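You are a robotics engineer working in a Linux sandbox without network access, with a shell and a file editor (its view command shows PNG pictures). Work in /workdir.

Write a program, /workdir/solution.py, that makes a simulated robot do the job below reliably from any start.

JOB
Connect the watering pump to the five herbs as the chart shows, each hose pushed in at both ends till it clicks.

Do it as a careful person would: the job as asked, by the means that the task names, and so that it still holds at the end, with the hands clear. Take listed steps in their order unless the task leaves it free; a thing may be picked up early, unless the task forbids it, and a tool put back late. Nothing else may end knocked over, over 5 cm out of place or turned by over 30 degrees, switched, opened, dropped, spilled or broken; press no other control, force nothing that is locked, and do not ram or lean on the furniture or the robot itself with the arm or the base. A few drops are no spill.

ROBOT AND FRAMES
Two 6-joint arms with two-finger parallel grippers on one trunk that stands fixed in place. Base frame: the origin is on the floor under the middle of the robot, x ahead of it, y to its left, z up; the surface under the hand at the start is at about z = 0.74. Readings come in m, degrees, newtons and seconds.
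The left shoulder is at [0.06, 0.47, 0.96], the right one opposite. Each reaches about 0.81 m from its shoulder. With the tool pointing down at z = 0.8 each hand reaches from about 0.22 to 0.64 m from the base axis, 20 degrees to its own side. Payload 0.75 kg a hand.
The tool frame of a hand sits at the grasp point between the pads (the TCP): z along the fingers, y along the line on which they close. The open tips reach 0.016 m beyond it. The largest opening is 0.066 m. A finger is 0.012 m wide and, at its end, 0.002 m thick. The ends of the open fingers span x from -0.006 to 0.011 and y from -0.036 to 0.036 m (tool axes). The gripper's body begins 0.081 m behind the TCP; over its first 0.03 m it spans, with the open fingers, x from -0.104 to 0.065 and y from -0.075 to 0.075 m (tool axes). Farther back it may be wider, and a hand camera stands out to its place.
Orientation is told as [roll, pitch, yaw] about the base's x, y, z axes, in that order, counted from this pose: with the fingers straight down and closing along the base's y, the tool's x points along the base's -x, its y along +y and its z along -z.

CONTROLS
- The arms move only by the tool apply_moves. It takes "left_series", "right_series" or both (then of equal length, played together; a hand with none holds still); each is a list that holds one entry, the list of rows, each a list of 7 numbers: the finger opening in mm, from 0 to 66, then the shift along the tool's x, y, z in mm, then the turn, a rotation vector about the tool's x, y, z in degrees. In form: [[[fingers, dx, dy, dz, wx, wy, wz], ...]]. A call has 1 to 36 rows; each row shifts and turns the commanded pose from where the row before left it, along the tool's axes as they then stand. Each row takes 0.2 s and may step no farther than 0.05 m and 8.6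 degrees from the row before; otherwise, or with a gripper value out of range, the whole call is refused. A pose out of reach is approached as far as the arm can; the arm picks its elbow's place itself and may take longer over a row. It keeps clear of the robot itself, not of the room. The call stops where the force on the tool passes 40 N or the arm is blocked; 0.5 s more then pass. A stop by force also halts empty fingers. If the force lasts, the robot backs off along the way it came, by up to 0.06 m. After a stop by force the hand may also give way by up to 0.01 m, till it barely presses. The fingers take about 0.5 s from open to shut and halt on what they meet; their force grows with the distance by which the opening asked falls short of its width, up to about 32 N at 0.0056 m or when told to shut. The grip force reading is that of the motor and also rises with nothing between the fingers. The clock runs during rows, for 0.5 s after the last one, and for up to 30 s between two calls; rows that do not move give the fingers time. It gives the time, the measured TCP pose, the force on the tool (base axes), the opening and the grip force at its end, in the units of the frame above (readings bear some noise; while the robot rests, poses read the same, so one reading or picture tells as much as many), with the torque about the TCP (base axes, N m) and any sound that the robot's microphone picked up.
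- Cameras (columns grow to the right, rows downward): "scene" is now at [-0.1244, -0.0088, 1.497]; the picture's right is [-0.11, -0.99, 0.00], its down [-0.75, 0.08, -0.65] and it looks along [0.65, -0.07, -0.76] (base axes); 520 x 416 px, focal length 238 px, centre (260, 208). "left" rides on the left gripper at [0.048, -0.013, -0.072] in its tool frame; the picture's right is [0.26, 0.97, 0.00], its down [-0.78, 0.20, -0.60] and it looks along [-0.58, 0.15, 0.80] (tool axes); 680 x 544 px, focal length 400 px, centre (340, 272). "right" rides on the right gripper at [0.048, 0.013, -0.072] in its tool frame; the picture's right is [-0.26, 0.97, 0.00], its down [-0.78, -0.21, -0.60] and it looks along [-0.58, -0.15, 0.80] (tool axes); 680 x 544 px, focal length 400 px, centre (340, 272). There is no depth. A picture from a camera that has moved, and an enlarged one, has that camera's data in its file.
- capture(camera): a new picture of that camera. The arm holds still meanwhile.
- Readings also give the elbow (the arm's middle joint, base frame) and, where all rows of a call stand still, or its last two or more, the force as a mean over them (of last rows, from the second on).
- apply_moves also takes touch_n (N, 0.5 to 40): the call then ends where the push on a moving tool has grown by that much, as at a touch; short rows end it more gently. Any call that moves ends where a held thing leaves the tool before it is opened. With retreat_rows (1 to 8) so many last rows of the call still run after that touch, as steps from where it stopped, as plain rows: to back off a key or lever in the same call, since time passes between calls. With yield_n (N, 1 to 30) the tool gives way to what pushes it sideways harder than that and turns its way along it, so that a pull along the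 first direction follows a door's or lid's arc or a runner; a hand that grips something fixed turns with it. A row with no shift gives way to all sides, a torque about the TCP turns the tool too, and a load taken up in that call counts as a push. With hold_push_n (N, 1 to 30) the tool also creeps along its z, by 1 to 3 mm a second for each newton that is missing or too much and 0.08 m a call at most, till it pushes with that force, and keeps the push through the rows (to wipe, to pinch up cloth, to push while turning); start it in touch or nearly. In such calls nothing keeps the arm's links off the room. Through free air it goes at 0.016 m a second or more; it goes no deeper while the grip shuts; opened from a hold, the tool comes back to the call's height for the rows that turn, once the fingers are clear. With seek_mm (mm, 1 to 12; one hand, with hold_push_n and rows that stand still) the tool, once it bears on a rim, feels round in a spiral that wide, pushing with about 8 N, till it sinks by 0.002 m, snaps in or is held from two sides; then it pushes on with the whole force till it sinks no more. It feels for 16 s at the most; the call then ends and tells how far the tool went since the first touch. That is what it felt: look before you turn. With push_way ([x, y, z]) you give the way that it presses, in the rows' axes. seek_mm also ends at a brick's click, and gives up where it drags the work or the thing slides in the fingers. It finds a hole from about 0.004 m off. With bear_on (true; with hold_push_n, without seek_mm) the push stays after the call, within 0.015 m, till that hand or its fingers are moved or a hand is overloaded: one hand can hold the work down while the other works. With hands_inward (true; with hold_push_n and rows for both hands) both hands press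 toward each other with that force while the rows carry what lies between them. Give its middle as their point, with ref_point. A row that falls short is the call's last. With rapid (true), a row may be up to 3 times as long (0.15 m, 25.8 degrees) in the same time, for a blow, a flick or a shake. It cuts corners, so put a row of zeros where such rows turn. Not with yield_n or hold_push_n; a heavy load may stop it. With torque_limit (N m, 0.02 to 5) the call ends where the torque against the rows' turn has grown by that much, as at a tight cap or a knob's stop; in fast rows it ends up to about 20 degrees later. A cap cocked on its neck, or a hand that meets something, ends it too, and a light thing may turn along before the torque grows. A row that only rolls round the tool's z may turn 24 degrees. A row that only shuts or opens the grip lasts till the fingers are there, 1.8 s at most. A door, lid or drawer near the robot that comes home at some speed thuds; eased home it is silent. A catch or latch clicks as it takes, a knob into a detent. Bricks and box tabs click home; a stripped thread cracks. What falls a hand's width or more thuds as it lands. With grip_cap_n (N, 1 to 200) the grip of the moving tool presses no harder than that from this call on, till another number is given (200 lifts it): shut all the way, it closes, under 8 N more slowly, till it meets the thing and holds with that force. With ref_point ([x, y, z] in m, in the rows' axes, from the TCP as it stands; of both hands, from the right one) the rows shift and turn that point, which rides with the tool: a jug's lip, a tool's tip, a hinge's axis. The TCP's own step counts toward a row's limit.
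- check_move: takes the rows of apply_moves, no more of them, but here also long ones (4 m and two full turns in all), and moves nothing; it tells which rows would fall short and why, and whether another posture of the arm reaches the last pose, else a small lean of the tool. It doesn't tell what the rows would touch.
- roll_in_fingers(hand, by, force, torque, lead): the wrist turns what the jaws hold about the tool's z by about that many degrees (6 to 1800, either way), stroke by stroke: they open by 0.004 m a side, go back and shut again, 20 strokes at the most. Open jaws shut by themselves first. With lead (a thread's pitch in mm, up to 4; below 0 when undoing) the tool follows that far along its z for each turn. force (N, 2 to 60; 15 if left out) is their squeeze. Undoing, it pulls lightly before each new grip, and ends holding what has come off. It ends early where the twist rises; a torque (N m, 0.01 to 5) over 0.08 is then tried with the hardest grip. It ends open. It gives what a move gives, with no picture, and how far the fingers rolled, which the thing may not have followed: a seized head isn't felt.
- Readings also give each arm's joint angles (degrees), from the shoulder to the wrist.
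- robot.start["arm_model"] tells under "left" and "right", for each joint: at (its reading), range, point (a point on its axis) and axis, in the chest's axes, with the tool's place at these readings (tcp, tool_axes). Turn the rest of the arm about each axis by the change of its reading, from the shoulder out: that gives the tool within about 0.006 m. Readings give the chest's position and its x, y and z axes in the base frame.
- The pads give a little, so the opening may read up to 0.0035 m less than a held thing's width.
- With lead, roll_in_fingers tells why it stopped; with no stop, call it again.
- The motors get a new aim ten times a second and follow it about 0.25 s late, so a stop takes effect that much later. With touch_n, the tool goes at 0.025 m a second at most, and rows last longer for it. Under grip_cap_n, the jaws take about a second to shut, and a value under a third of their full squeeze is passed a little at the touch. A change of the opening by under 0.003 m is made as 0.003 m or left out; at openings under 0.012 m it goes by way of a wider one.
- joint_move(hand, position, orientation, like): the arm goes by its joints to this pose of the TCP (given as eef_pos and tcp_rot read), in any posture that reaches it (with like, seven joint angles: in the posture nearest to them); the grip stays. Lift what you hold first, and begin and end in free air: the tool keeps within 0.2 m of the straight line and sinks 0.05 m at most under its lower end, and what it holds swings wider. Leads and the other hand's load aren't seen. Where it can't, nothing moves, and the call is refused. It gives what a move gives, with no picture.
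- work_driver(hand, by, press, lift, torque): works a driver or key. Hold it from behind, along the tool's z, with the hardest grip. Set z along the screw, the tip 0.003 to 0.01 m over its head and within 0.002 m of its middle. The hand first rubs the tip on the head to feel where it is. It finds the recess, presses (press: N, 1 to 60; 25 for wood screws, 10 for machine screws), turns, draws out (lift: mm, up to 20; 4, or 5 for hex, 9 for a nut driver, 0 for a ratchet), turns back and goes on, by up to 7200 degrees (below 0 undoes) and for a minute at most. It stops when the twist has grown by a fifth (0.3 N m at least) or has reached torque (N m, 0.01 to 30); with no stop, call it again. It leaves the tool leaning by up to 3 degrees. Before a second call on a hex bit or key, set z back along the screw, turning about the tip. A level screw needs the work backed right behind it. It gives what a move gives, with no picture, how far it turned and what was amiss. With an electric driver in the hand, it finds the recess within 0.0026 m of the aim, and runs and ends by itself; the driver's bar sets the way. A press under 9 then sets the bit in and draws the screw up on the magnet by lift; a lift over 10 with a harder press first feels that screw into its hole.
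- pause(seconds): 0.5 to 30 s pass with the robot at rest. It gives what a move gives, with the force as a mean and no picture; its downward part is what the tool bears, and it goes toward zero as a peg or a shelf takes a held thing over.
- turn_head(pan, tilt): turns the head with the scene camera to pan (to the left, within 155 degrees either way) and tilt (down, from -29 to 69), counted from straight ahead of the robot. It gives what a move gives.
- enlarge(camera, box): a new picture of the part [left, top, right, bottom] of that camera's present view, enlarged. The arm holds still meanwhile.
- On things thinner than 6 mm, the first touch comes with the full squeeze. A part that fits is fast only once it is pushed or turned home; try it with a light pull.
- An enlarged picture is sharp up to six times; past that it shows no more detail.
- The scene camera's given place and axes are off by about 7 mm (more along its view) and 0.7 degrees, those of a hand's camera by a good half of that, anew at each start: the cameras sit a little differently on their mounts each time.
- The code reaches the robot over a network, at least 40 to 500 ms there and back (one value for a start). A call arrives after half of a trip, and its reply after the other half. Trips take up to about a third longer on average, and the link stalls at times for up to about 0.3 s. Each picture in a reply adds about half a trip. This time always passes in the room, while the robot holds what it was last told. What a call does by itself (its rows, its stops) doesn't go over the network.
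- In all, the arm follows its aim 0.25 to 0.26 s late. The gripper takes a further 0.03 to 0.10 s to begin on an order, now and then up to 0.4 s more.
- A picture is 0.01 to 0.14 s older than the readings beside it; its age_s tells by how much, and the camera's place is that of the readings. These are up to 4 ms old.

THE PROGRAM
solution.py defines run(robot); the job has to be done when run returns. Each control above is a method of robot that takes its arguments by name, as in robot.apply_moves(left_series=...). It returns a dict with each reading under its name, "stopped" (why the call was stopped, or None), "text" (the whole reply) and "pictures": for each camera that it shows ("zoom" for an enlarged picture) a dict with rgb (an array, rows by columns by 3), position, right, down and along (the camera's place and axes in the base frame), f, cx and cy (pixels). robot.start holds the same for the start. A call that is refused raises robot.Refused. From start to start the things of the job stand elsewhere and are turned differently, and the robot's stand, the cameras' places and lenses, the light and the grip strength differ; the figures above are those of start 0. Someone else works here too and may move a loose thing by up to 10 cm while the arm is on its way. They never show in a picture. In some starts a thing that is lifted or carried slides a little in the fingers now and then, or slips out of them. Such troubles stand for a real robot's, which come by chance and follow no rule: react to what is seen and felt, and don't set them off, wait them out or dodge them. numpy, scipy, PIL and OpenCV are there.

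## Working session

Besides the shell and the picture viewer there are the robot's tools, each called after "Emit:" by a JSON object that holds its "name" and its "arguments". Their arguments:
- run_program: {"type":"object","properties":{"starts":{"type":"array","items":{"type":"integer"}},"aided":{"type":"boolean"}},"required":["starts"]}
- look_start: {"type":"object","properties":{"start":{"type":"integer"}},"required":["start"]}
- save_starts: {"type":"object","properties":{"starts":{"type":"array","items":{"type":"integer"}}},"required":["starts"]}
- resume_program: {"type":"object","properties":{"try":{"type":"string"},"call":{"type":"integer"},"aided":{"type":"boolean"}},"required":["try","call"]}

Start 0 reads:
time: 0.0
left_eef_pos: [0.2688, 0.1076, 1.0777]
left_tcp_rot: [1.1, 0.6, -0.2]
left_wrist_force: [-0.2, 0.1, -0.1]
left_moment: [0.05, -0.02, 0.01]
left_grip_width: 0.066
left_grasp_force: 0.1
left_joint angles: [60.1, 12.9, 0.0, 69.7, 0.0, 98.6, 59.8]
left_elbow: [0.1231, 0.361, 1.2391]
right_eef_pos: [0.321, -0.1474, 1.0266]
right_tcp_rot: [-1.0, 0.8, 0.1]
right_wrist_force: [-0.3, -0.4, 0.0]
right_moment: [0.0, 0.01, 0.0]
right_grip_width: 0.066
right_grasp_force: 0.0
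right_joint angles: [51.0, 11.8, 0.0, 81.1, 0.0, 88.3, 50.9]
right_elbow: [0.1352, -0.3769, 1.2409]
chest position: [0.0001, 0.0001, 0.9601]
chest axes: [[1.0, 0.0, 0.0], [0.0, 1.0, 0.0], [0.0, 0.0, 1.0]]
head pan, tilt: [-6.0, 49.2]
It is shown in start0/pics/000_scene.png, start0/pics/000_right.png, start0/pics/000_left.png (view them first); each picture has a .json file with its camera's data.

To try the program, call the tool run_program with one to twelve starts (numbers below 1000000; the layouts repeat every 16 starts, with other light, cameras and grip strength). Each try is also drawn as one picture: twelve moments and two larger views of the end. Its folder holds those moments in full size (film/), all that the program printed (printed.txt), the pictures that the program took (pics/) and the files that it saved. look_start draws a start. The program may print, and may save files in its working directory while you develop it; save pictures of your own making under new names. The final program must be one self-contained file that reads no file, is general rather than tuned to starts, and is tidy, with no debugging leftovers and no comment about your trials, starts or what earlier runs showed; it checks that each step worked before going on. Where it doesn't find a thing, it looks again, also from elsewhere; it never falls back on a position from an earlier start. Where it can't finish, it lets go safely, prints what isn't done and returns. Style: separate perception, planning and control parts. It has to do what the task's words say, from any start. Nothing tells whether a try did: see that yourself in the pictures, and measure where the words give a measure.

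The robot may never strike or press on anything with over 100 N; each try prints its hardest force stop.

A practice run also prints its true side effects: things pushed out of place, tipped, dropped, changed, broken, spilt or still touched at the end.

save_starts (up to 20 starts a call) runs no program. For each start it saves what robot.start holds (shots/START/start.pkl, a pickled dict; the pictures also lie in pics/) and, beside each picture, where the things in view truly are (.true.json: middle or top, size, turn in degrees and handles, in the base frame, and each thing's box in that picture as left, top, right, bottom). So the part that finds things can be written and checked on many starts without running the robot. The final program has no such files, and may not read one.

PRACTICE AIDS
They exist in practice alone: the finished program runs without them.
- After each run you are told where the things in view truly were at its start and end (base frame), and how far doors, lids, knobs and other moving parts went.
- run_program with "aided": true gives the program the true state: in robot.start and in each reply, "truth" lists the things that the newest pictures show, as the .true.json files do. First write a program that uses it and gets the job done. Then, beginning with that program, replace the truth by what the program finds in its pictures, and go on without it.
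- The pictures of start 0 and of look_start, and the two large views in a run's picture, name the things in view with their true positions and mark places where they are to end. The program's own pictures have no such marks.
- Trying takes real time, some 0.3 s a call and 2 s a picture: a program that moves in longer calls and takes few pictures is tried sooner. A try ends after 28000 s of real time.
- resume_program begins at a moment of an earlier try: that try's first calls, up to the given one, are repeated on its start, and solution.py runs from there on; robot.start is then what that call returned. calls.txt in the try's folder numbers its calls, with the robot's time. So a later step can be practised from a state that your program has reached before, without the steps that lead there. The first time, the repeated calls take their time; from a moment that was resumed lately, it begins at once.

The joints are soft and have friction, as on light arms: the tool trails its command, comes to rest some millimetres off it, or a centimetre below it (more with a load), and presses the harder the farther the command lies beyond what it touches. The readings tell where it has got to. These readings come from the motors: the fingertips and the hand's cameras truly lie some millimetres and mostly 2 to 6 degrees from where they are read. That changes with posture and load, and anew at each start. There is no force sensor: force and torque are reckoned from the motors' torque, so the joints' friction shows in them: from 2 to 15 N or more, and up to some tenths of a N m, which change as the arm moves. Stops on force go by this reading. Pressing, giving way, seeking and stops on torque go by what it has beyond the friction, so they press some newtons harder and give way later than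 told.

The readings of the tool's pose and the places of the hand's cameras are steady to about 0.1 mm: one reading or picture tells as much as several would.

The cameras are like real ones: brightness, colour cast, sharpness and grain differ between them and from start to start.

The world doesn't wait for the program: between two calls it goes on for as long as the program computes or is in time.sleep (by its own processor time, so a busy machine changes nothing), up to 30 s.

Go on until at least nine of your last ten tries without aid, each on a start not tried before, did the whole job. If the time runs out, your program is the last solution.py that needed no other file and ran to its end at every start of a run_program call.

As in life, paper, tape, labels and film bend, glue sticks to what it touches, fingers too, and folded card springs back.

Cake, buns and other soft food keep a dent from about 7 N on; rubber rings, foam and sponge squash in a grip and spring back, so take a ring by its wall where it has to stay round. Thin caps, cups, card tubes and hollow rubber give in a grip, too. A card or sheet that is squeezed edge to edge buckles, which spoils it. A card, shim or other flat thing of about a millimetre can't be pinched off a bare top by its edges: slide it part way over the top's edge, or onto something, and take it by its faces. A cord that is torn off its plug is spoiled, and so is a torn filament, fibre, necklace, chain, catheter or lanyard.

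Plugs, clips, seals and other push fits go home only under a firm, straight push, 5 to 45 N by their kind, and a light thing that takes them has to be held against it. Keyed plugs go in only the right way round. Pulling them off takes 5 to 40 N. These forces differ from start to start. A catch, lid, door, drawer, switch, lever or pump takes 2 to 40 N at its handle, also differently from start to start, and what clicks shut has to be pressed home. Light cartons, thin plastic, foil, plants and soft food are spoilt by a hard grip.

```bash
cd /workdir; ls -laR . | head -50; cat start0/pics/*.json; nproc; free -g; python3 -c "import cv2, scipy, numpy; print(cv2.__version__, scipy.__version__, numpy.__version__)"; pip list 2>/dev/null
```

```text
.:
total 16
drwxr-xr-x  4 agent agent 4096 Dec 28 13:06 .
drwxr-xr-x 22 root  root  4096 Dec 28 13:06 ..
drwxr-xr-x  2 agent agent 4096 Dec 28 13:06 pics
drwxr-xr-x  3 agent agent 4096 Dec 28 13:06 start0

./pics:
total 8
drwxr-xr-x 2 agent agent 4096 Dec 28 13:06 .
drwxr-xr-x 4 agent agent 4096 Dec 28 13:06 ..

./start0:
total 12
drwxr-xr-x 3 agent agent 4096 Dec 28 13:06 .
drwxr-xr-x 4 agent agent 4096 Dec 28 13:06 ..
drwxr-xr-x 2 agent agent 4096 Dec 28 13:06 pics

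./start0/pics:
total 1360
drwxr-xr-x 2 agent agent   4096 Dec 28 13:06 .
drwxr-xr-x 3 agent agent   4096 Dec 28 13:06 ..
-rw-r--r-- 1 agent agent    197 Jan  1  1970 000_left.json
-rw-r--r-- 1 agent agent 534961 Jan  1  1970 000_left.png
-rw-r--r-- 1 agent agent    199 Jan  1  1970 000_right.json
-rw-r--r-- 1 agent agent 486468 Jan  1  1970 000_right.png
-rw-r--r-- 1 agent agent    199 Jan  1  1970 000_scene.json
-rw-r--r-- 1 agent agent 345805 Jan  1  1970 000_scene.png
{"position": [0.2201, 0.0932, 1.1505], "right": [-0.2509, 0.9678, 0.0203], "down": [0.7831, 0.1905, 0.5919], "along": [0.569, 0.1644, -0.8057], "f": 400.5, "cx": 340.0, "cy": 272.0, "age_s": 0.042}{"position": [0.2734, -0.1344, 1.0986], "right": [0.2552, 0.9667, -0.0204], "down": [0.7837, -0.1945, 0.59], "along": [0.5663, -0.1665, -0.8072], "f": 400.5, "cx": 340.0, "cy": 272.0, "age_s": 0.053}{"position": [-0.1244, -0.0088, 1.497], "right": [-0.1051, -0.9945, 0.0], "down": [-0.7529, 0.0796, -0.6534], "along": [0.6497, -0.0687, -0.757], "f": 237.6, "cx": 260.0, "cy": 208.0, "age_s": 0.039}2
               total        used        free      shared  buff/cache   available
Mem:               3           0           3           0           0           3
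Swap:              0           0           0
4.12.0 1.16.1 2.3.5
```

View /workdir/start0/pics/000_scene.png

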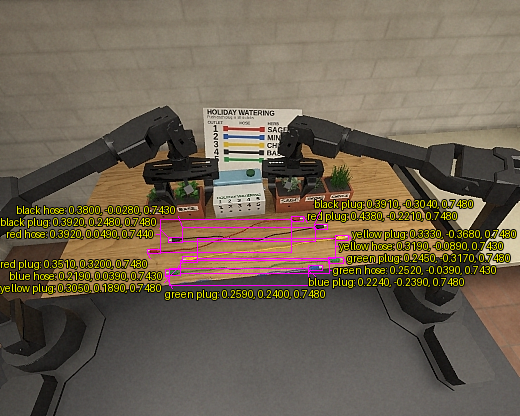

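View /workdir/start0/pics/000_right.png

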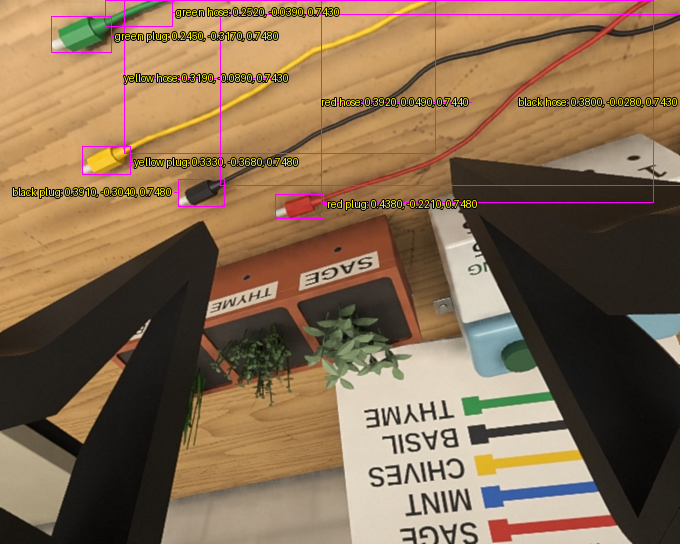

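View /workdir/start0/pics/000_left.png

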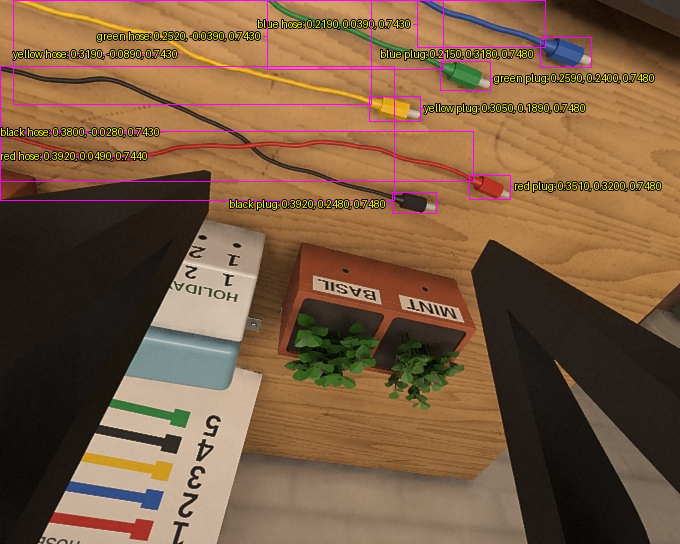

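Emit:
{"name": "save_starts", "arguments": {"starts": [0,1,2,3,4,5,6,7,8,9,10,11,12,13,14,15]}}

```text
shots/0: start.pkl, pics/000_scene.true.json, pics/000_right.true.json, pics/000_left.true.json
shots/1: start.pkl, pics/000_scene.true.json, pics/000_right.true.json, pics/000_left.true.json
shots/2: start.pkl, pics/000_scene.true.json, pics/000_right.true.json, pics/000_left.true.json
shots/3: start.pkl, pics/000_scene.true.json, pics/000_right.true.json, pics/000_left.true.json
shots/4: start.pkl, pics/000_scene.true.json, pics/000_right.true.json, pics/000_left.true.json
shots/5: start.pkl, pics/000_scene.true.json, pics/000_right.true.json, pics/000_left.true.json
shots/6: start.pkl, pics/000_scene.true.json, pics/000_right.true.json, pics/000_left.true.json
shots/7: start.pkl, pics/000_scene.true.json, pics/000_right.true.json, pics/000_left.true.json
shots/8: start.pkl, pics/000_scene.true.json, pics/000_right.true.json, pics/000_left.true.json
shots/9: start.pkl, pics/000_scene.true.json, pics/000_right.true.json, pics/000_left.true.json
shots/10: start.pkl, pics/000_scene.true.json, pics/000_right.true.json, pics/000_left.true.json
shots/11: start.pkl, pics/000_scene.true.json, pics/000_right.true.json, pics/000_left.true.json
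shots/12: start.pkl, pics/000_scene.true.json, pics/000_right.true.json, pics/000_left.true.json
shots/13: start.pkl, pics/000_scene.true.json, pics/000_right.true.json, pics/000_left.true.json
shots/14: start.pkl, pics/000_scene.true.json, pics/000_right.true.json, pics/000_left.true.json
shots/15: start.pkl, pics/000_scene.true.json, pics/000_right.true.json, pics/000_left.true.json
```

```bash
cd /workdir; ls -R shots | head -40; cat shots/0/pics/*scene.true.json; python3 -c "
import pickle
d=pickle.load(open('shots/0/start.pkl','rb'))
for k,v in d.items():
    if k!='pictures': print(k,':',v)
    else: print({c:{kk:(vv if kk!='rgb' else vv.shape) for kk,vv in p.items()} for c,p in v.items()})
"
```

```text
shots:
0
1
10
11
12
13
14
15
2
3
4
5
6
7
8
9

shots/0:
pics
start.pkl

shots/0/pics:
000_left.json
000_left.png
000_left.true.json
000_right.json
000_right.png
000_right.true.json
000_scene.json
000_scene.png
000_scene.true.json

shots/1:
pics
start.pkl

shots/1/pics:
000_left.json
000_left.png
{"time_s": 0.0, "things": [{"name": "red hose", "centre": [0.392, 0.049, 0.744], "corners": [[0.439, -0.199, 0.748], [0.348, 0.297, 0.748], [0.348, 0.297, 0.748], [0.439, -0.199, 0.748]], "top_z": 0.748, "box": [160, 219, 291, 252]}, {"name": "red plug", "centre": [0.351, 0.32, 0.748], "size": [0.016, 0.016, 0.049], "yaw": 5.0, "tilt": 90, "foot_top_z": [0.74, 0.756], "box": [147, 249, 160, 253]}, {"name": "red plug", "centre": [0.438, -0.221, 0.748], "size": [0.016, 0.016, 0.049], "yaw": 19.0, "tilt": 90, "foot_top_z": [0.74, 0.756], "box": [291, 216, 303, 221]}, {"name": "blue hose", "centre": [0.219, 0.039, 0.743], "corners": [[0.223, -0.217, 0.748], [0.216, 0.295, 0.748], [0.216, 0.295, 0.748], [0.223, -0.217, 0.748]], "top_z": 0.748, "box": [169, 268, 308, 285]}, {"name":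 "blue plug", "centre": [0.215, 0.318, 0.748], "size": [0.016, 0.016, 0.049], "yaw": 16.0, "tilt": 90, "foot_top_z": [0.74, 0.756]}, {"name": "blue plug", "centre": [0.224, -0.239, 0.748], "size": [0.016, 0.016, 0.049], "yaw": 34.0, "tilt": 90, "foot_top_z": [0.74, 0.756], "box": [308, 265, 322, 270]}, {"name": "yellow hose", "centre": [0.319, -0.089, 0.743], "corners": [[0.331, -0.345, 0.748], [0.306, 0.166, 0.748], [0.306, 0.166, 0.748], [0.331, -0.345, 0.748]], "top_z": 0.748, "box": [197, 238, 335, 258]}, {"name": "yellow plug", "centre": [0.305, 0.189, 0.748], "size": [0.016, 0.016, 0.049], "yaw": 18.0, "tilt": 90, "foot_top_z": [0.74, 0.756], "box": [182, 256, 197, 262]}, {"name": "yellow plug", "centre": [0.333, -0.368, 0.748], "size": [0.016, 0.016, 0.049], "yaw": 26.0, "tilt": 90, "foot_top_z": [0.74, 0.756], "box": [335, 235, 348, 240]}, {"name": "black hose", "centre": [0.38, -0.028, 0.743], "corners": [[0.389, -0.282, 0.748], [0.393, 0.225, 0.748], [0.393, 0.225, 0.748], [0.389, -0.282, 0.748]], "top_z": 0.748, "box": [182, 227, 315, 241]}, {"name": "black plug", "centre": [0.392, 0.248, 0.748], "size": [0.016, 0.016, 0.049], "yaw": 27.0, "tilt": 90, "foot_top_z": [0.74, 0.756], "box": [168, 237, 182, 242]}, {"name": "black plug", "centre": [0.391, -0.304, 0.748], "size": [0.016, 0.016, 0.049], "yaw": 19.0, "tilt": 90, "foot_top_z": [0.74, 0.756], "box": [314, 224, 327, 229]}, {"name": "green hose", "centre": [0.252, -0.039, 0.743], "corners": [[0.259, 0.217, 0.748], [0.259, 0.217, 0.748], [0.245, -0.295, 0.748], [0.245, -0.295, 0.748]], "top_z": 0.748, "box": [180, 260, 329, 273]}, {"name": "green plug", "centre": [0.259, 0.24, 0.748], "size": [0.016, 0.016, 0.049], "yaw": 17.0, "tilt": 90, "foot_top_z": [0.74, 0.756], "box": [165, 269, 180, 275]}, {"name":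 "green plug", "centre": [0.245, -0.317, 0.748], "size": [0.016, 0.016, 0.049], "yaw": 15.0, "tilt": 90, "foot_top_z": [0.74, 0.756], "box": [328, 257, 343, 263]}]}stopped : None
text : time: 0.0
left_eef_pos: [0.2688, 0.1076, 1.0777]
left_tcp_rot: [1.1, 0.6, -0.2]
left_wrist_force: [-0.2, 0.1, -0.1]
left_moment: [0.05, -0.02, 0.01]
left_grip_width: 0.066
left_grasp_force: 0.1
left_joint angles: [60.1, 12.9, 0.0, 69.7, 0.0, 98.6, 59.8]
left_elbow: [0.1231, 0.361, 1.2391]
right_eef_pos: [0.321, -0.1474, 1.0266]
right_tcp_rot: [-1.0, 0.8, 0.1]
right_wrist_force: [-0.3, -0.4, 0.0]
right_moment: [0.0, 0.01, 0.0]
right_grip_width: 0.066
right_grasp_force: 0.0
right_joint angles: [51.0, 11.8, 0.0, 81.1, 0.0, 88.3, 50.9]
right_elbow: [0.1352, -0.3769, 1.2409]
chest position: [0.0001, 0.0001, 0.9601]
chest axes: [[1.0, 0.0, 0.0], [0.0, 1.0, 0.0], [0.0, 0.0, 1.0]]
head pan, tilt: [-6.0, 49.2]
time : 0.0
left_eef_pos : [0.2688, 0.1076, 1.0777]
left_tcp_rot : [1.1, 0.6, -0.2]
left_wrist_force : [-0.2, 0.1, -0.1]
left_moment : [0.05, -0.02, 0.01]
left_grip_width : 0.066
left_grasp_force : 0.1
left_joint angles : [60.1, 12.9, 0.0, 69.7, 0.0, 98.6, 59.8]
left_elbow : [0.1231, 0.361, 1.2391]
right_eef_pos : [0.321, -0.1474, 1.0266]
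right_tcp_rot : [-1.0, 0.8, 0.1]
right_wrist_force : [-0.3, -0.4, 0.0]
right_moment : [0.0, 0.01, 0.0]
right_grip_width : 0.066
right_grasp_force : 0.0
right_joint angles : [51.0, 11.8, 0.0, 81.1, 0.0, 88.3, 50.9]
right_elbow : [0.1352, -0.3769, 1.2409]
chest position : [0.0001, 0.0001, 0.9601]
chest axes : [[1.0, 0.0, 0.0], [0.0, 1.0, 0.0], [0.0, 0.0, 1.0]]
head pan, tilt : [-6.0, 49.2]
{'scene': {'position': array([-0.1244, -0.0088,  1.497 ]), 'right': array([-0.1051, -0.9945,  0.    ]), 'down': array([-0.7529,  0.0796, -0.6534]), 'along': array([ 0.6497, -0.0687, -0.757 ]), 'f': 237.6, 'cx': 260.0, 'cy': 208.0, 'age_s': 0.039, 'rgb': (416, 520, 3)}, 'right': {'position': array([ 0.2734, -0.1344,  1.0986]), 'right': array([ 0.2552,  0.9667, -0.0204]), 'down': array([ 0.7837, -0.1945,  0.59  ]), 'along': array([ 0.5663, -0.1665, -0.8072]), 'f': 400.5, 'cx': 340.0, 'cy': 272.0, 'age_s': 0.053, 'rgb': (544, 680, 3)}, 'left': {'position': array([0.2201, 0.0932, 1.1505]), 'right': array([-0.2509,  0.9678,  0.0203]), 'down': array([0.7831, 0.1905, 0.5919]), 'along': array([ 0.569 ,  0.1644, -0.8057]), 'f': 400.5, 'cx': 340.0, 'cy': 272.0, 'age_s': 0.042, 'rgb': (544, 680, 3)}}
arm_model : {'left': {'at': [60.06, 12.95, 0.0, 69.69, 0.04, 98.65, 59.77], 'range': [[-175.0, 175.0], [-104.0, 70.0], [0.0, 0.0], [2.0, 178.0], [-175.0, 175.0], [-105.0, 126.0], [-175.0, 175.0]], 'point': [[0.06, 0.47, -0.0481], [0.06, 0.47, 0.0], [0.06, 0.47, 0.0], [0.1225, 0.3615, 0.279], [0.2215, 0.1896, 0.3047], [0.271, 0.1036, 0.3175], [0.2697, 0.1056, 0.2127]], 'axis': [[0.0, 0.0, -1.0], [0.8666, 0.499, 0.0], [0.0, 0.0, 0.0], [0.8666, 0.499, 0.0], [-0.4949, 0.8594, -0.1281], [0.8666, 0.499, -0.0006], [0.0118, -0.0192, 0.9997]], 'slides': [False, False, False, False, False, False, False], 'tcp':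 [0.2687, 0.1075, 0.1178], 'tool_axes': [[-0.9999, 0.0043, 0.0111], [0.0045, 0.9998, 0.0191], [-0.011, 0.0192, -0.9998]]}, 'right': {'at': [51.0, 11.8, 0.0, 81.11, 0.02, 88.35, 50.87], 'range': [[-175.0, 175.0], [-104.0, 70.0], [0.0, 0.0], [2.0, 178.0], [-175.0, 175.0], [-105.0, 126.0], [-175.0, 175.0]], 'point': [[0.06, -0.47, -0.048], [0.06, -0.47, 0.0], [0.06, -0.47, 0.0], [0.1353, -0.377, 0.2815], [0.261, -0.2218, 0.2713], [0.3238, -0.1442, 0.2663], [0.3224, -0.146, 0.1615]], 'axis': [[0.0, 0.0, 1.0], [-0.7771, 0.6293, 0.0], [0.0, 0.0, 0.0], [-0.7771, 0.6293, 0.0], [0.6285, 0.7761, -0.0508], [-0.7771, 0.6294, 0.0004], [-0.0141, -0.0168, -0.9998]], 'slides': [False, False, False, False, False, False, False], 'tcp': [0.3211, -0.1475, 0.0666], 'tool_axes': [[-0.9999, -0.0013, 0.0133], [-0.0015, 0.9999, -0.0167], [-0.0133, -0.0168, -0.9998]]}}
```

```bash
cd /workdir; mkdir -p dev; cat > dev/mont.py <<'E'
import sys, pickle, numpy as np, cv2
def load(s): return pickle.load(open(f'/workdir/shots/{s}/start.pkl','rb'))
if __name__=='__main__':
    ims=[]
    for s in range(16):
        im=load(s)['pictures']['scene']['rgb'][90:310,110:410]
        im=cv2.resize(im,None,fx=1.6,fy=1.6,interpolation=cv2.INTER_CUBIC)
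        cv2.putText(im,str(s),(5,20),0,0.7,(255,255,0),2)
        ims.append(im)
    M=np.vstack([np.hstack(ims[i*4:i*4+4]) for i in range(4)])
    cv2.imwrite('/workdir/dev/m.png',M[...,::-1])
E
python3 dev/mont.py
python3 - <<'E'
import json,pickle
for s in range(16):
    d=pickle.load(open(f'/workdir/shots/{s}/start.pkl','rb'))
    th={}
    for c in ['scene','left','right']:
        for t in json.load(open(f'/workdir/shots/{s}/pics/000_{c}.true.json'))['things']:
            th[(t['name'],tuple(t['centre']))]=t
    print(s,d['left_eef_pos'],d['right_eef_pos'],d['head pan, tilt'],d['pictures']['scene']['position'],d['pictures']['scene']['f'],d['pictures']['left']['f'],d['chest position'])
    print('   ',[(k[0].split()[0],k[1],t.get('yaw')) for k,t in th.items() if 'plug' in k[0]])
    print('   ',[k for k,t in th.items() if 'plug' not in k[0] and 'hose' not in k[0]])
E
```

```text
0 [0.2688, 0.1076, 1.0777] [0.321, -0.1474, 1.0266] [-6.0, 49.2] [-0.1244 -0.0088  1.497 ] 237.6 400.5 [0.0001, 0.0001, 0.9601]
    [('red', (0.351, 0.32, 0.748), 5.0), ('red', (0.438, -0.221, 0.748), 19.0), ('blue', (0.215, 0.318, 0.748), 16.0), ('blue', (0.224, -0.239, 0.748), 34.0), ('yellow', (0.305, 0.189, 0.748), 18.0), ('yellow', (0.333, -0.368, 0.748), 26.0), ('black', (0.392, 0.248, 0.748), 27.0), ('black', (0.391, -0.304, 0.748), 19.0), ('green', (0.259, 0.24, 0.748), 17.0), ('green', (0.245, -0.317, 0.748), 15.0)]
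    []Traceback (most recent call last):
  File "<stdin>", line 8, in <module>
KeyError: 'head pan, tilt'
```

View /workdir/dev/m.png

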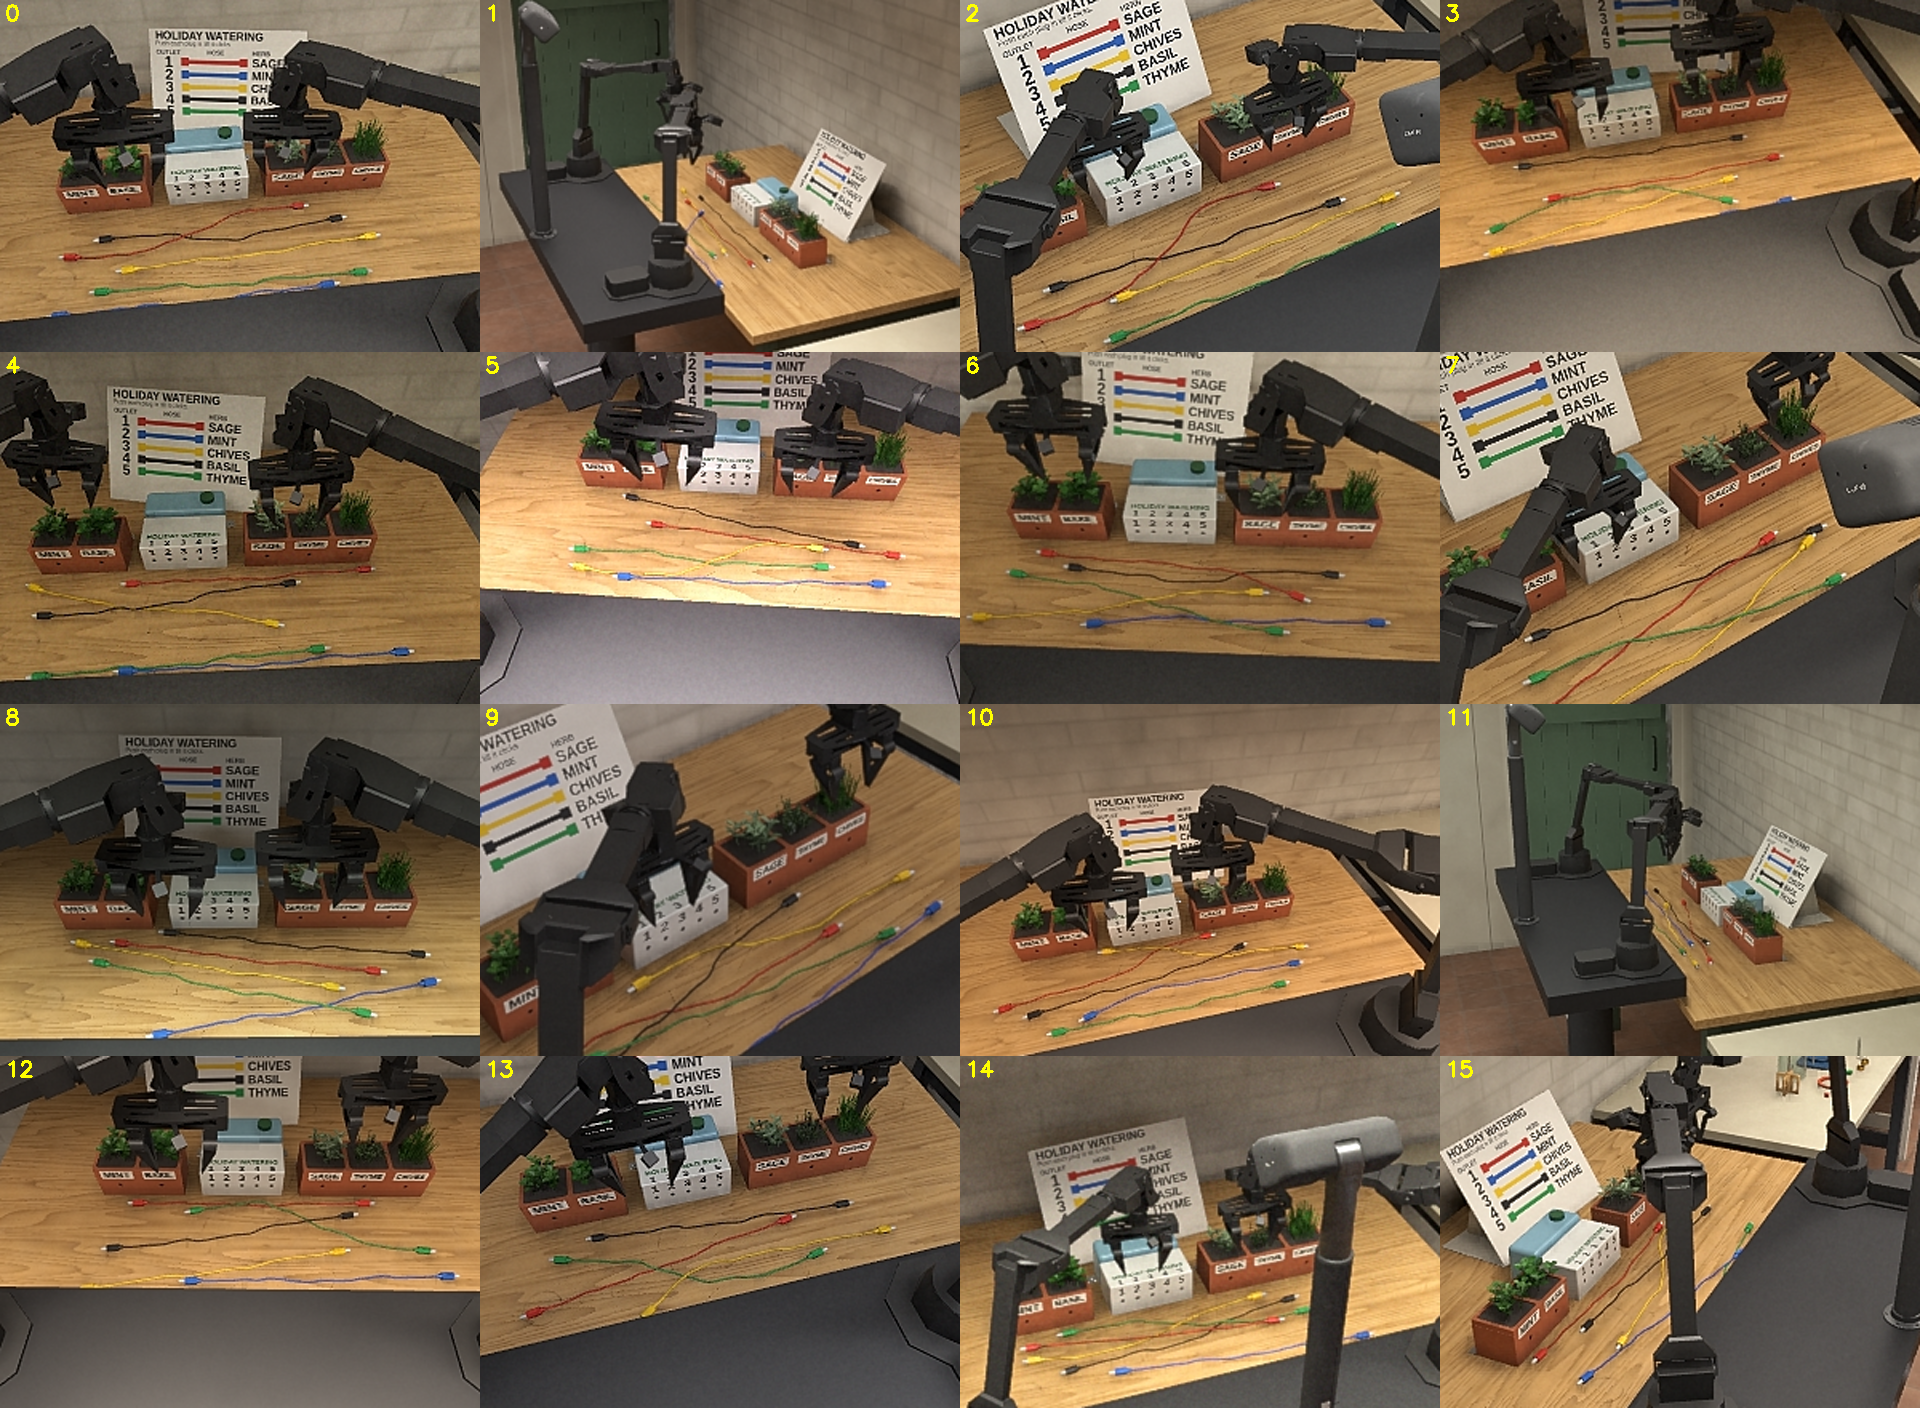

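```bash
cd /workdir; python3 - <<'E'
import json,pickle
for s in range(16):
    d=pickle.load(open(f'/workdir/shots/{s}/start.pkl','rb'))
    th={}
    for c in ['scene','left','right']:
        for t in json.load(open(f'/workdir/shots/{s}/pics/000_{c}.true.json'))['things']:
            th[(t['name'],tuple(t['centre']))]=t
    print(s,d['left_eef_pos'],d['right_eef_pos'],d.get('head pan, tilt'),d['pictures']['scene']['position'],d['pictures']['scene']['f'],d['pictures']['left']['f'],d['pictures']['right']['f'],d['chest position'],d['pictures']['left']['rgb'].shape,d['pictures']['scene']['rgb'].shape, list(d['pictures']))
    print('   ',[(k[0].split()[0],k[1]) for k,t in th.items() if 'plug' in k[0]])
    print('   ',[k for k,t in th.items() if 'plug' not in k[0] and 'hose' not in k[0]])
E
```

```text
0 [0.2688, 0.1076, 1.0777] [0.321, -0.1474, 1.0266] [-6.0, 49.2] [-0.1244 -0.0088  1.497 ] 237.6 400.5 400.5 [0.0001, 0.0001, 0.9601] (544, 680, 3) (416, 520, 3) ['scene', 'right', 'left']
    [('red', (0.351, 0.32, 0.748)), ('red', (0.438, -0.221, 0.748)), ('blue', (0.215, 0.318, 0.748)), ('blue', (0.224, -0.239, 0.748)), ('yellow', (0.305, 0.189, 0.748)), ('yellow', (0.333, -0.368, 0.748)), ('black', (0.392, 0.248, 0.748)), ('black', (0.391, -0.304, 0.748)), ('green', (0.259, 0.24, 0.748)), ('green', (0.245, -0.317, 0.748))]
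    []
1 [0.3109, 0.1693, 1.1018] [0.2611, -0.1245, 1.0756] None [-0.7478 -2.7187  2.1208] 571.5 400.5 400.5 [0.0, -0.0001, 0.9599] (544, 680, 3) (416, 520, 3) ['scene', 'right', 'left']
    [('red', (0.394, 0.244, 0.748)), ('red', (0.398, -0.313, 0.748)), ('blue', (0.395, 0.116, 0.753)), ('blue', (0.251, -0.396, 0.748)), ('yellow', (0.418, 0.353, 0.748)), ('yellow', (0.352, -0.2, 0.748)), ('black', (0.455, 0.262, 0.748)), ('black', (0.462, -0.295, 0.748)), ('green', (0.262, 0.349, 0.748)), ('green', (0.307, -0.206, 0.748))]
    []
2 [0.3779, 0.1785, 0.9984] [0.3274, -0.1315, 0.9984] None [-0.5752  0.4993  2.1089] 571.5 400.5 400.5 [-0.0001, -0.0001, 0.9601] (544, 680, 3) (416, 520, 3) ['scene', 'right', 'left']
    [('red', (0.337, 0.359, 0.748)), ('red', (0.427, -0.17, 0.748)), ('yellow', (0.318, 0.193, 0.748)), ('yellow', (0.296, -0.364, 0.748)), ('black', (0.393, 0.291, 0.748)), ('black', (0.333, -0.262, 0.748)), ('green', (0.247, 0.236, 0.748)), ('green', (0.23, -0.321, 0.748))]
    []
3 [0.3458, 0.0681, 0.9966] [0.305, -0.1792, 1.0633] [-12.8, 58.8] [-0.1366 -0.016   1.484 ] 221.9 400.5 400.5 [0.0001, 0.0002, 0.9601] (544, 680, 3) (416, 520, 3) ['scene', 'right', 'left']
    [('red', (0.342, 0.187, 0.748)), ('red', (0.347, -0.37, 0.748)), ('yellow', (0.231, 0.314, 0.748)), ('yellow', (0.308, -0.237, 0.748)), ('black', (0.451, 0.258, 0.748)), ('black', (0.428, -0.299, 0.748)), ('green', (0.288, 0.317, 0.748)), ('green', (0.25, -0.219, 0.748))]
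    []
4 [0.407, 0.2672, 1.04] [0.3337, -0.1135, 1.0483] [-2.6, 47.4] [-0.1223 -0.0038  1.4997] 244.7 400.5 400.5 [0.0, 0.0, 0.9599] (544, 680, 3) (416, 520, 3) ['scene', 'right', 'left']
    [('red', (0.438, 0.227, 0.748)), ('red', (0.453, -0.33, 0.748)), ('blue', (0.224, 0.208, 0.748)), ('blue', (0.239, -0.349, 0.748)), ('yellow', (0.437, 0.449, 0.748)), ('yellow', (0.316, -0.094, 0.748)), ('black', (0.36, 0.407, 0.748)), ('black', (0.422, -0.145, 0.748)), ('green', (0.221, 0.375, 0.748)), ('green', (0.253, -0.181, 0.748))]
    []
5 [0.2647, 0.1181, 1.0787] [0.3277, -0.13, 0.9981] [4.2, 56.3] [-0.1319  0.0055  1.4872] 236.7 400.5 400.5 [0.0, -0.0, 0.9602] (544, 680, 3) (416, 520, 3) ['scene', 'right', 'left']
    [('red', (0.413, 0.192, 0.748)), ('red', (0.362, -0.363, 0.748)), ('blue', (0.266, 0.24, 0.748)), ('blue', (0.285, -0.317, 0.748)), ('yellow', (0.284, 0.344, 0.748)), ('yellow', (0.368, -0.19, 0.748)), ('black', (0.495, 0.27, 0.748)), ('black', (0.385, -0.276, 0.748)), ('green', (0.332, 0.357, 0.748)), ('green', (0.32, -0.199, 0.748))]
    []
6 [0.3494, 0.2302, 1.0714] [0.3445, -0.0708, 1.0208] [2.8, 50.7] [-0.1256  0.004   1.4948] 265.8 400.5 400.5 [0.0001, 0.0001, 0.9599] (544, 680, 3) (416, 520, 3) ['scene', 'right', 'left']
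    [('red', (0.436, 0.371, 0.748)), ('red', (0.344, -0.173, 0.748)), ('blue', (0.267, 0.235, 0.748)), ('blue', (0.291, -0.32, 0.748)), ('yellow', (0.273, 0.462, 0.748)), ('yellow', (0.352, -0.088, 0.748)), ('black', (0.4, 0.301, 0.748)), ('black', (0.402, -0.25, 0.748)), ('green', (0.379, 0.421, 0.748)), ('green', (0.265, -0.123, 0.748))]
    []
7 [0.3504, 0.0385, 0.9964] [0.3669, -0.3347, 1.0699] None [-0.4808  0.4581  2.0186] 571.5 400.5 400.5 [0.0001, 0.0001, 0.96] (544, 680, 3) (416, 520, 3) ['scene', 'right', 'left']
    [('red', (0.289, 0.213, 0.748)), ('red', (0.385, -0.336, 0.748)), ('yellow', (0.234, 0.154, 0.748)), ('yellow', (0.336, -0.39, 0.748)), ('black', (0.428, 0.128, 0.748)), ('black', (0.352, -0.424, 0.748)), ('green', (0.353, 0.172, 0.748)), ('green', (0.237, -0.372, 0.748))]
    []
8 [0.2726, 0.098, 1.0531] [0.2718, -0.097, 1.0704] [-0.7, 46.7] [-1.2150e-01 -9.0000e-04  1.5007e+00] 254.9 400.5 400.5 [-0.0001, -0.0001, 0.9601] (544, 680, 3) (416, 520, 3) ['scene', 'right', 'left']
    [('red', (0.435, 0.259, 0.748)), ('red', (0.358, -0.292, 0.748)), ('blue', (0.222, 0.146, 0.748)), ('blue', (0.33, -0.4, 0.748)), ('yellow', (0.435, 0.346, 0.748)), ('yellow', (0.32, -0.199, 0.748)), ('black', (0.465, 0.154, 0.748)), ('black', (0.4, -0.4, 0.748)), ('green', (0.384, 0.294, 0.748)), ('green', (0.262, -0.249, 0.748))]
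    []
9 [0.336, 0.1091, 0.9974] [0.3024, -0.184, 1.0924] None [-0.451   0.6498  1.8482] 571.5 400.5 400.5 [-0.0001, -0.0, 0.96] (544, 680, 3) (416, 520, 3) ['scene', 'right', 'left']
    [('red', (0.383, 0.327, 0.748)), ('red', (0.341, -0.22, 0.748)), ('blue', (0.269, -0.402, 0.748)), ('yellow', (0.446, 0.116, 0.748)), ('yellow', (0.363, -0.426, 0.748)), ('black', (0.323, 0.324, 0.748)), ('black', (0.445, -0.218, 0.748)), ('green', (0.364, 0.259, 0.748)), ('green', (0.274, -0.291, 0.748))]
    []
10 [0.2839, 0.0571, 1.0504] [0.3209, -0.1474, 1.0589] [-12.3, 44.2] [-0.1211 -0.0187  1.5045] 202.4 400.5 400.5 [-0.0001, -0.0, 0.9601] (544, 680, 3) (416, 520, 3) ['scene', 'right', 'left']
    [('red', (0.342, 0.363, 0.748)), ('red', (0.455, -0.175, 0.748)), ('blue', (0.277, 0.162, 0.748)), ('blue', (0.311, -0.389, 0.748)), ('yellow', (0.461, 0.117, 0.748)), ('yellow', (0.36, -0.427, 0.748)), ('black', (0.31, 0.293, 0.748)), ('black', (0.397, -0.257, 0.748)), ('green', (0.253, 0.231, 0.748)), ('green', (0.259, -0.326, 0.748))]
    []
11 [0.3738, 0.1866, 0.9981] [0.27, -0.1045, 1.0581] None [-0.5921 -2.9466  2.0075] 571.5 400.5 400.5 [0.0001, -0.0002, 0.9598] (544, 680, 3) (416, 520, 3) ['scene', 'right', 'left']
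    [('red', (0.432, 0.212, 0.748)), ('red', (0.345, -0.337, 0.748)), ('blue', (0.322, 0.379, 0.748)), ('blue', (0.332, -0.178, 0.748)), ('yellow', (0.358, 0.202, 0.748)), ('yellow', (0.291, -0.349, 0.748)), ('black', (0.369, 0.376, 0.748)), ('black', (0.386, -0.179, 0.748)), ('green', (0.282, -0.241, 0.748))]
    []
12 [0.2756, 0.0897, 1.0625] [0.3548, -0.2205, 1.0416] [0.6, 57.4] [-1.3310e-01  9.0000e-04  1.4858e+00] 237.6 400.5 400.5 [0.0001, 0.0, 0.9599] (544, 680, 3) (416, 520, 3) ['scene', 'right', 'left']
    [('red', (0.449, 0.256, 0.748)), ('red', (0.453, -0.301, 0.748)), ('blue', (0.237, 0.109, 0.748)), ('blue', (0.254, -0.448, 0.748)), ('yellow', (0.217, 0.327, 0.748)), ('yellow', (0.314, -0.222, 0.748)), ('black', (0.319, 0.293, 0.748)), ('black', (0.416, -0.255, 0.748)), ('green', (0.427, 0.114, 0.748)), ('green', (0.319, -0.414, 0.748))]
    []
13 [0.2886, -0.0082, 1.0472] [0.3849, -0.3611, 1.0256] [-14.5, 55.9] [-0.1337 -0.019   1.4878] 255.0 400.5 400.5 [0.0001, 0.0001, 0.96] (544, 680, 3) (416, 520, 3) ['scene', 'right', 'left']
    [('red', (0.28, 0.252, 0.748)), ('red', (0.371, -0.298, 0.748)), ('blue', (0.197, 0.09, 0.748)), ('yellow', (0.223, 0.039, 0.748)), ('yellow', (0.288, -0.495, 0.748)), ('black', (0.428, 0.116, 0.748)), ('black', (0.379, -0.439, 0.748)), ('green', (0.391, 0.196, 0.748)), ('green', (0.269, -0.331, 0.748))]
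    []
14 [0.3334, 0.118, 1.0222] [0.3332, -0.1159, 1.0291] None [-1.0719  0.4935  2.1319] 571.5 400.5 400.5 [-0.0001, -0.0, 0.9599] (544, 680, 3) (416, 520, 3) ['scene', 'right', 'left']
    [('red', (0.475, 0.349, 0.748)), ('red', (0.387, -0.2, 0.748)), ('blue', (0.338, 0.181, 0.748)), ('blue', (0.274, -0.373, 0.748)), ('yellow', (0.432, 0.352, 0.748)), ('yellow', (0.483, -0.196, 0.748)), ('black', (0.376, 0.282, 0.748)), ('black', (0.448, -0.266, 0.748)), ('green', (0.496, 0.262, 0.748)), ('green', (0.397, -0.28, 0.748))]
    []
15 [0.2796, 0.0736, 1.0747] [0.3172, -0.1554, 1.0498] None [-0.3946  1.513   1.9108] 571.5 400.5 400.5 [0.0001, -0.0001, 0.9601] (544, 680, 3) (416, 520, 3) ['scene', 'right', 'left']
    [('red', (0.455, 0.307, 0.748)), ('red', (0.452, -0.25, 0.748)), ('blue', (0.337, 0.328, 0.748)), ('yellow', (0.322, 0.205, 0.751)), ('yellow', (0.436, -0.33, 0.748)), ('black', (0.417, 0.179, 0.748)), ('black', (0.375, -0.375, 0.748)), ('green', (0.199, 0.216, 0.748))]
    []
```

Emit:
{"name": "look_start", "arguments": {"start": 1}}

```text
time: 0.0
left_eef_pos: [0.3109, 0.1693, 1.1018]
left_tcp_rot: [0.9, 0.8, -0.2]
left_wrist_force: [0.4, 0.5, 0.4]
left_moment: [0.0, 0.0, -0.03]
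left_grip_width: 0.0661
left_grasp_force: 0.1
left_joint angles: [50.1, 7.9, 0.0, 71.9, 0.1, 101.4, 49.9]
left_elbow: [0.124, 0.393, 1.249]
right_eef_pos: [0.2611, -0.1245, 1.0756]
right_tcp_rot: [-1.1, 0.6, 0.2]
right_wrist_force: [0.5, 0.4, -0.4]
right_moment: [0.04, 0.01, -0.02]
right_grip_width: 0.0661
right_grasp_force: 0.0
right_joint angles: [59.8, 8.9, 0.0, 75.6, 0.0, 96.7, 59.5]
right_elbow: [0.1129, -0.3789, 1.2468]
chest position: [0.0, -0.0001, 0.9599]
chest axes: [[1.0, -0.0002, 0.0], [0.0002, 1.0, 0.0], [0.0, 0.0, 1.0]]
pictures: runs/002_start1/pics/000_scene.png, runs/002_start1/pics/000_right.png, runs/002_start1/pics/000_left.png
```

View /workdir/runs/002_start1/pics/000_scene.png

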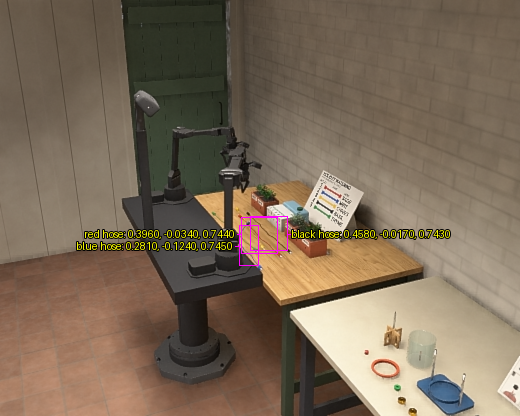

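```bash
cd /workdir; python3 - <<'E'
import sys; sys.path.insert(0,'dev')
from mont import *
ims=[]
for s in range(8):
  for c in ['right','left']:
    im=load(s)['pictures'][c]['rgb'][::-1,::-1]
    im=cv2.resize(im,None,fx=.7,fy=.7,interpolation=cv2.INTER_AREA)
    cv2.putText(im,str(s)+c,(5,20),0,0.7,(255,255,0),2)
    ims.append(im)
M=np.vstack([np.hstack([ims[i*4+k] for k in (1,0,3,2)]) for i in range(4)])
cv2.imwrite('/workdir/dev/m.png',M[...,::-1])
E
```

```text
(no output)
```

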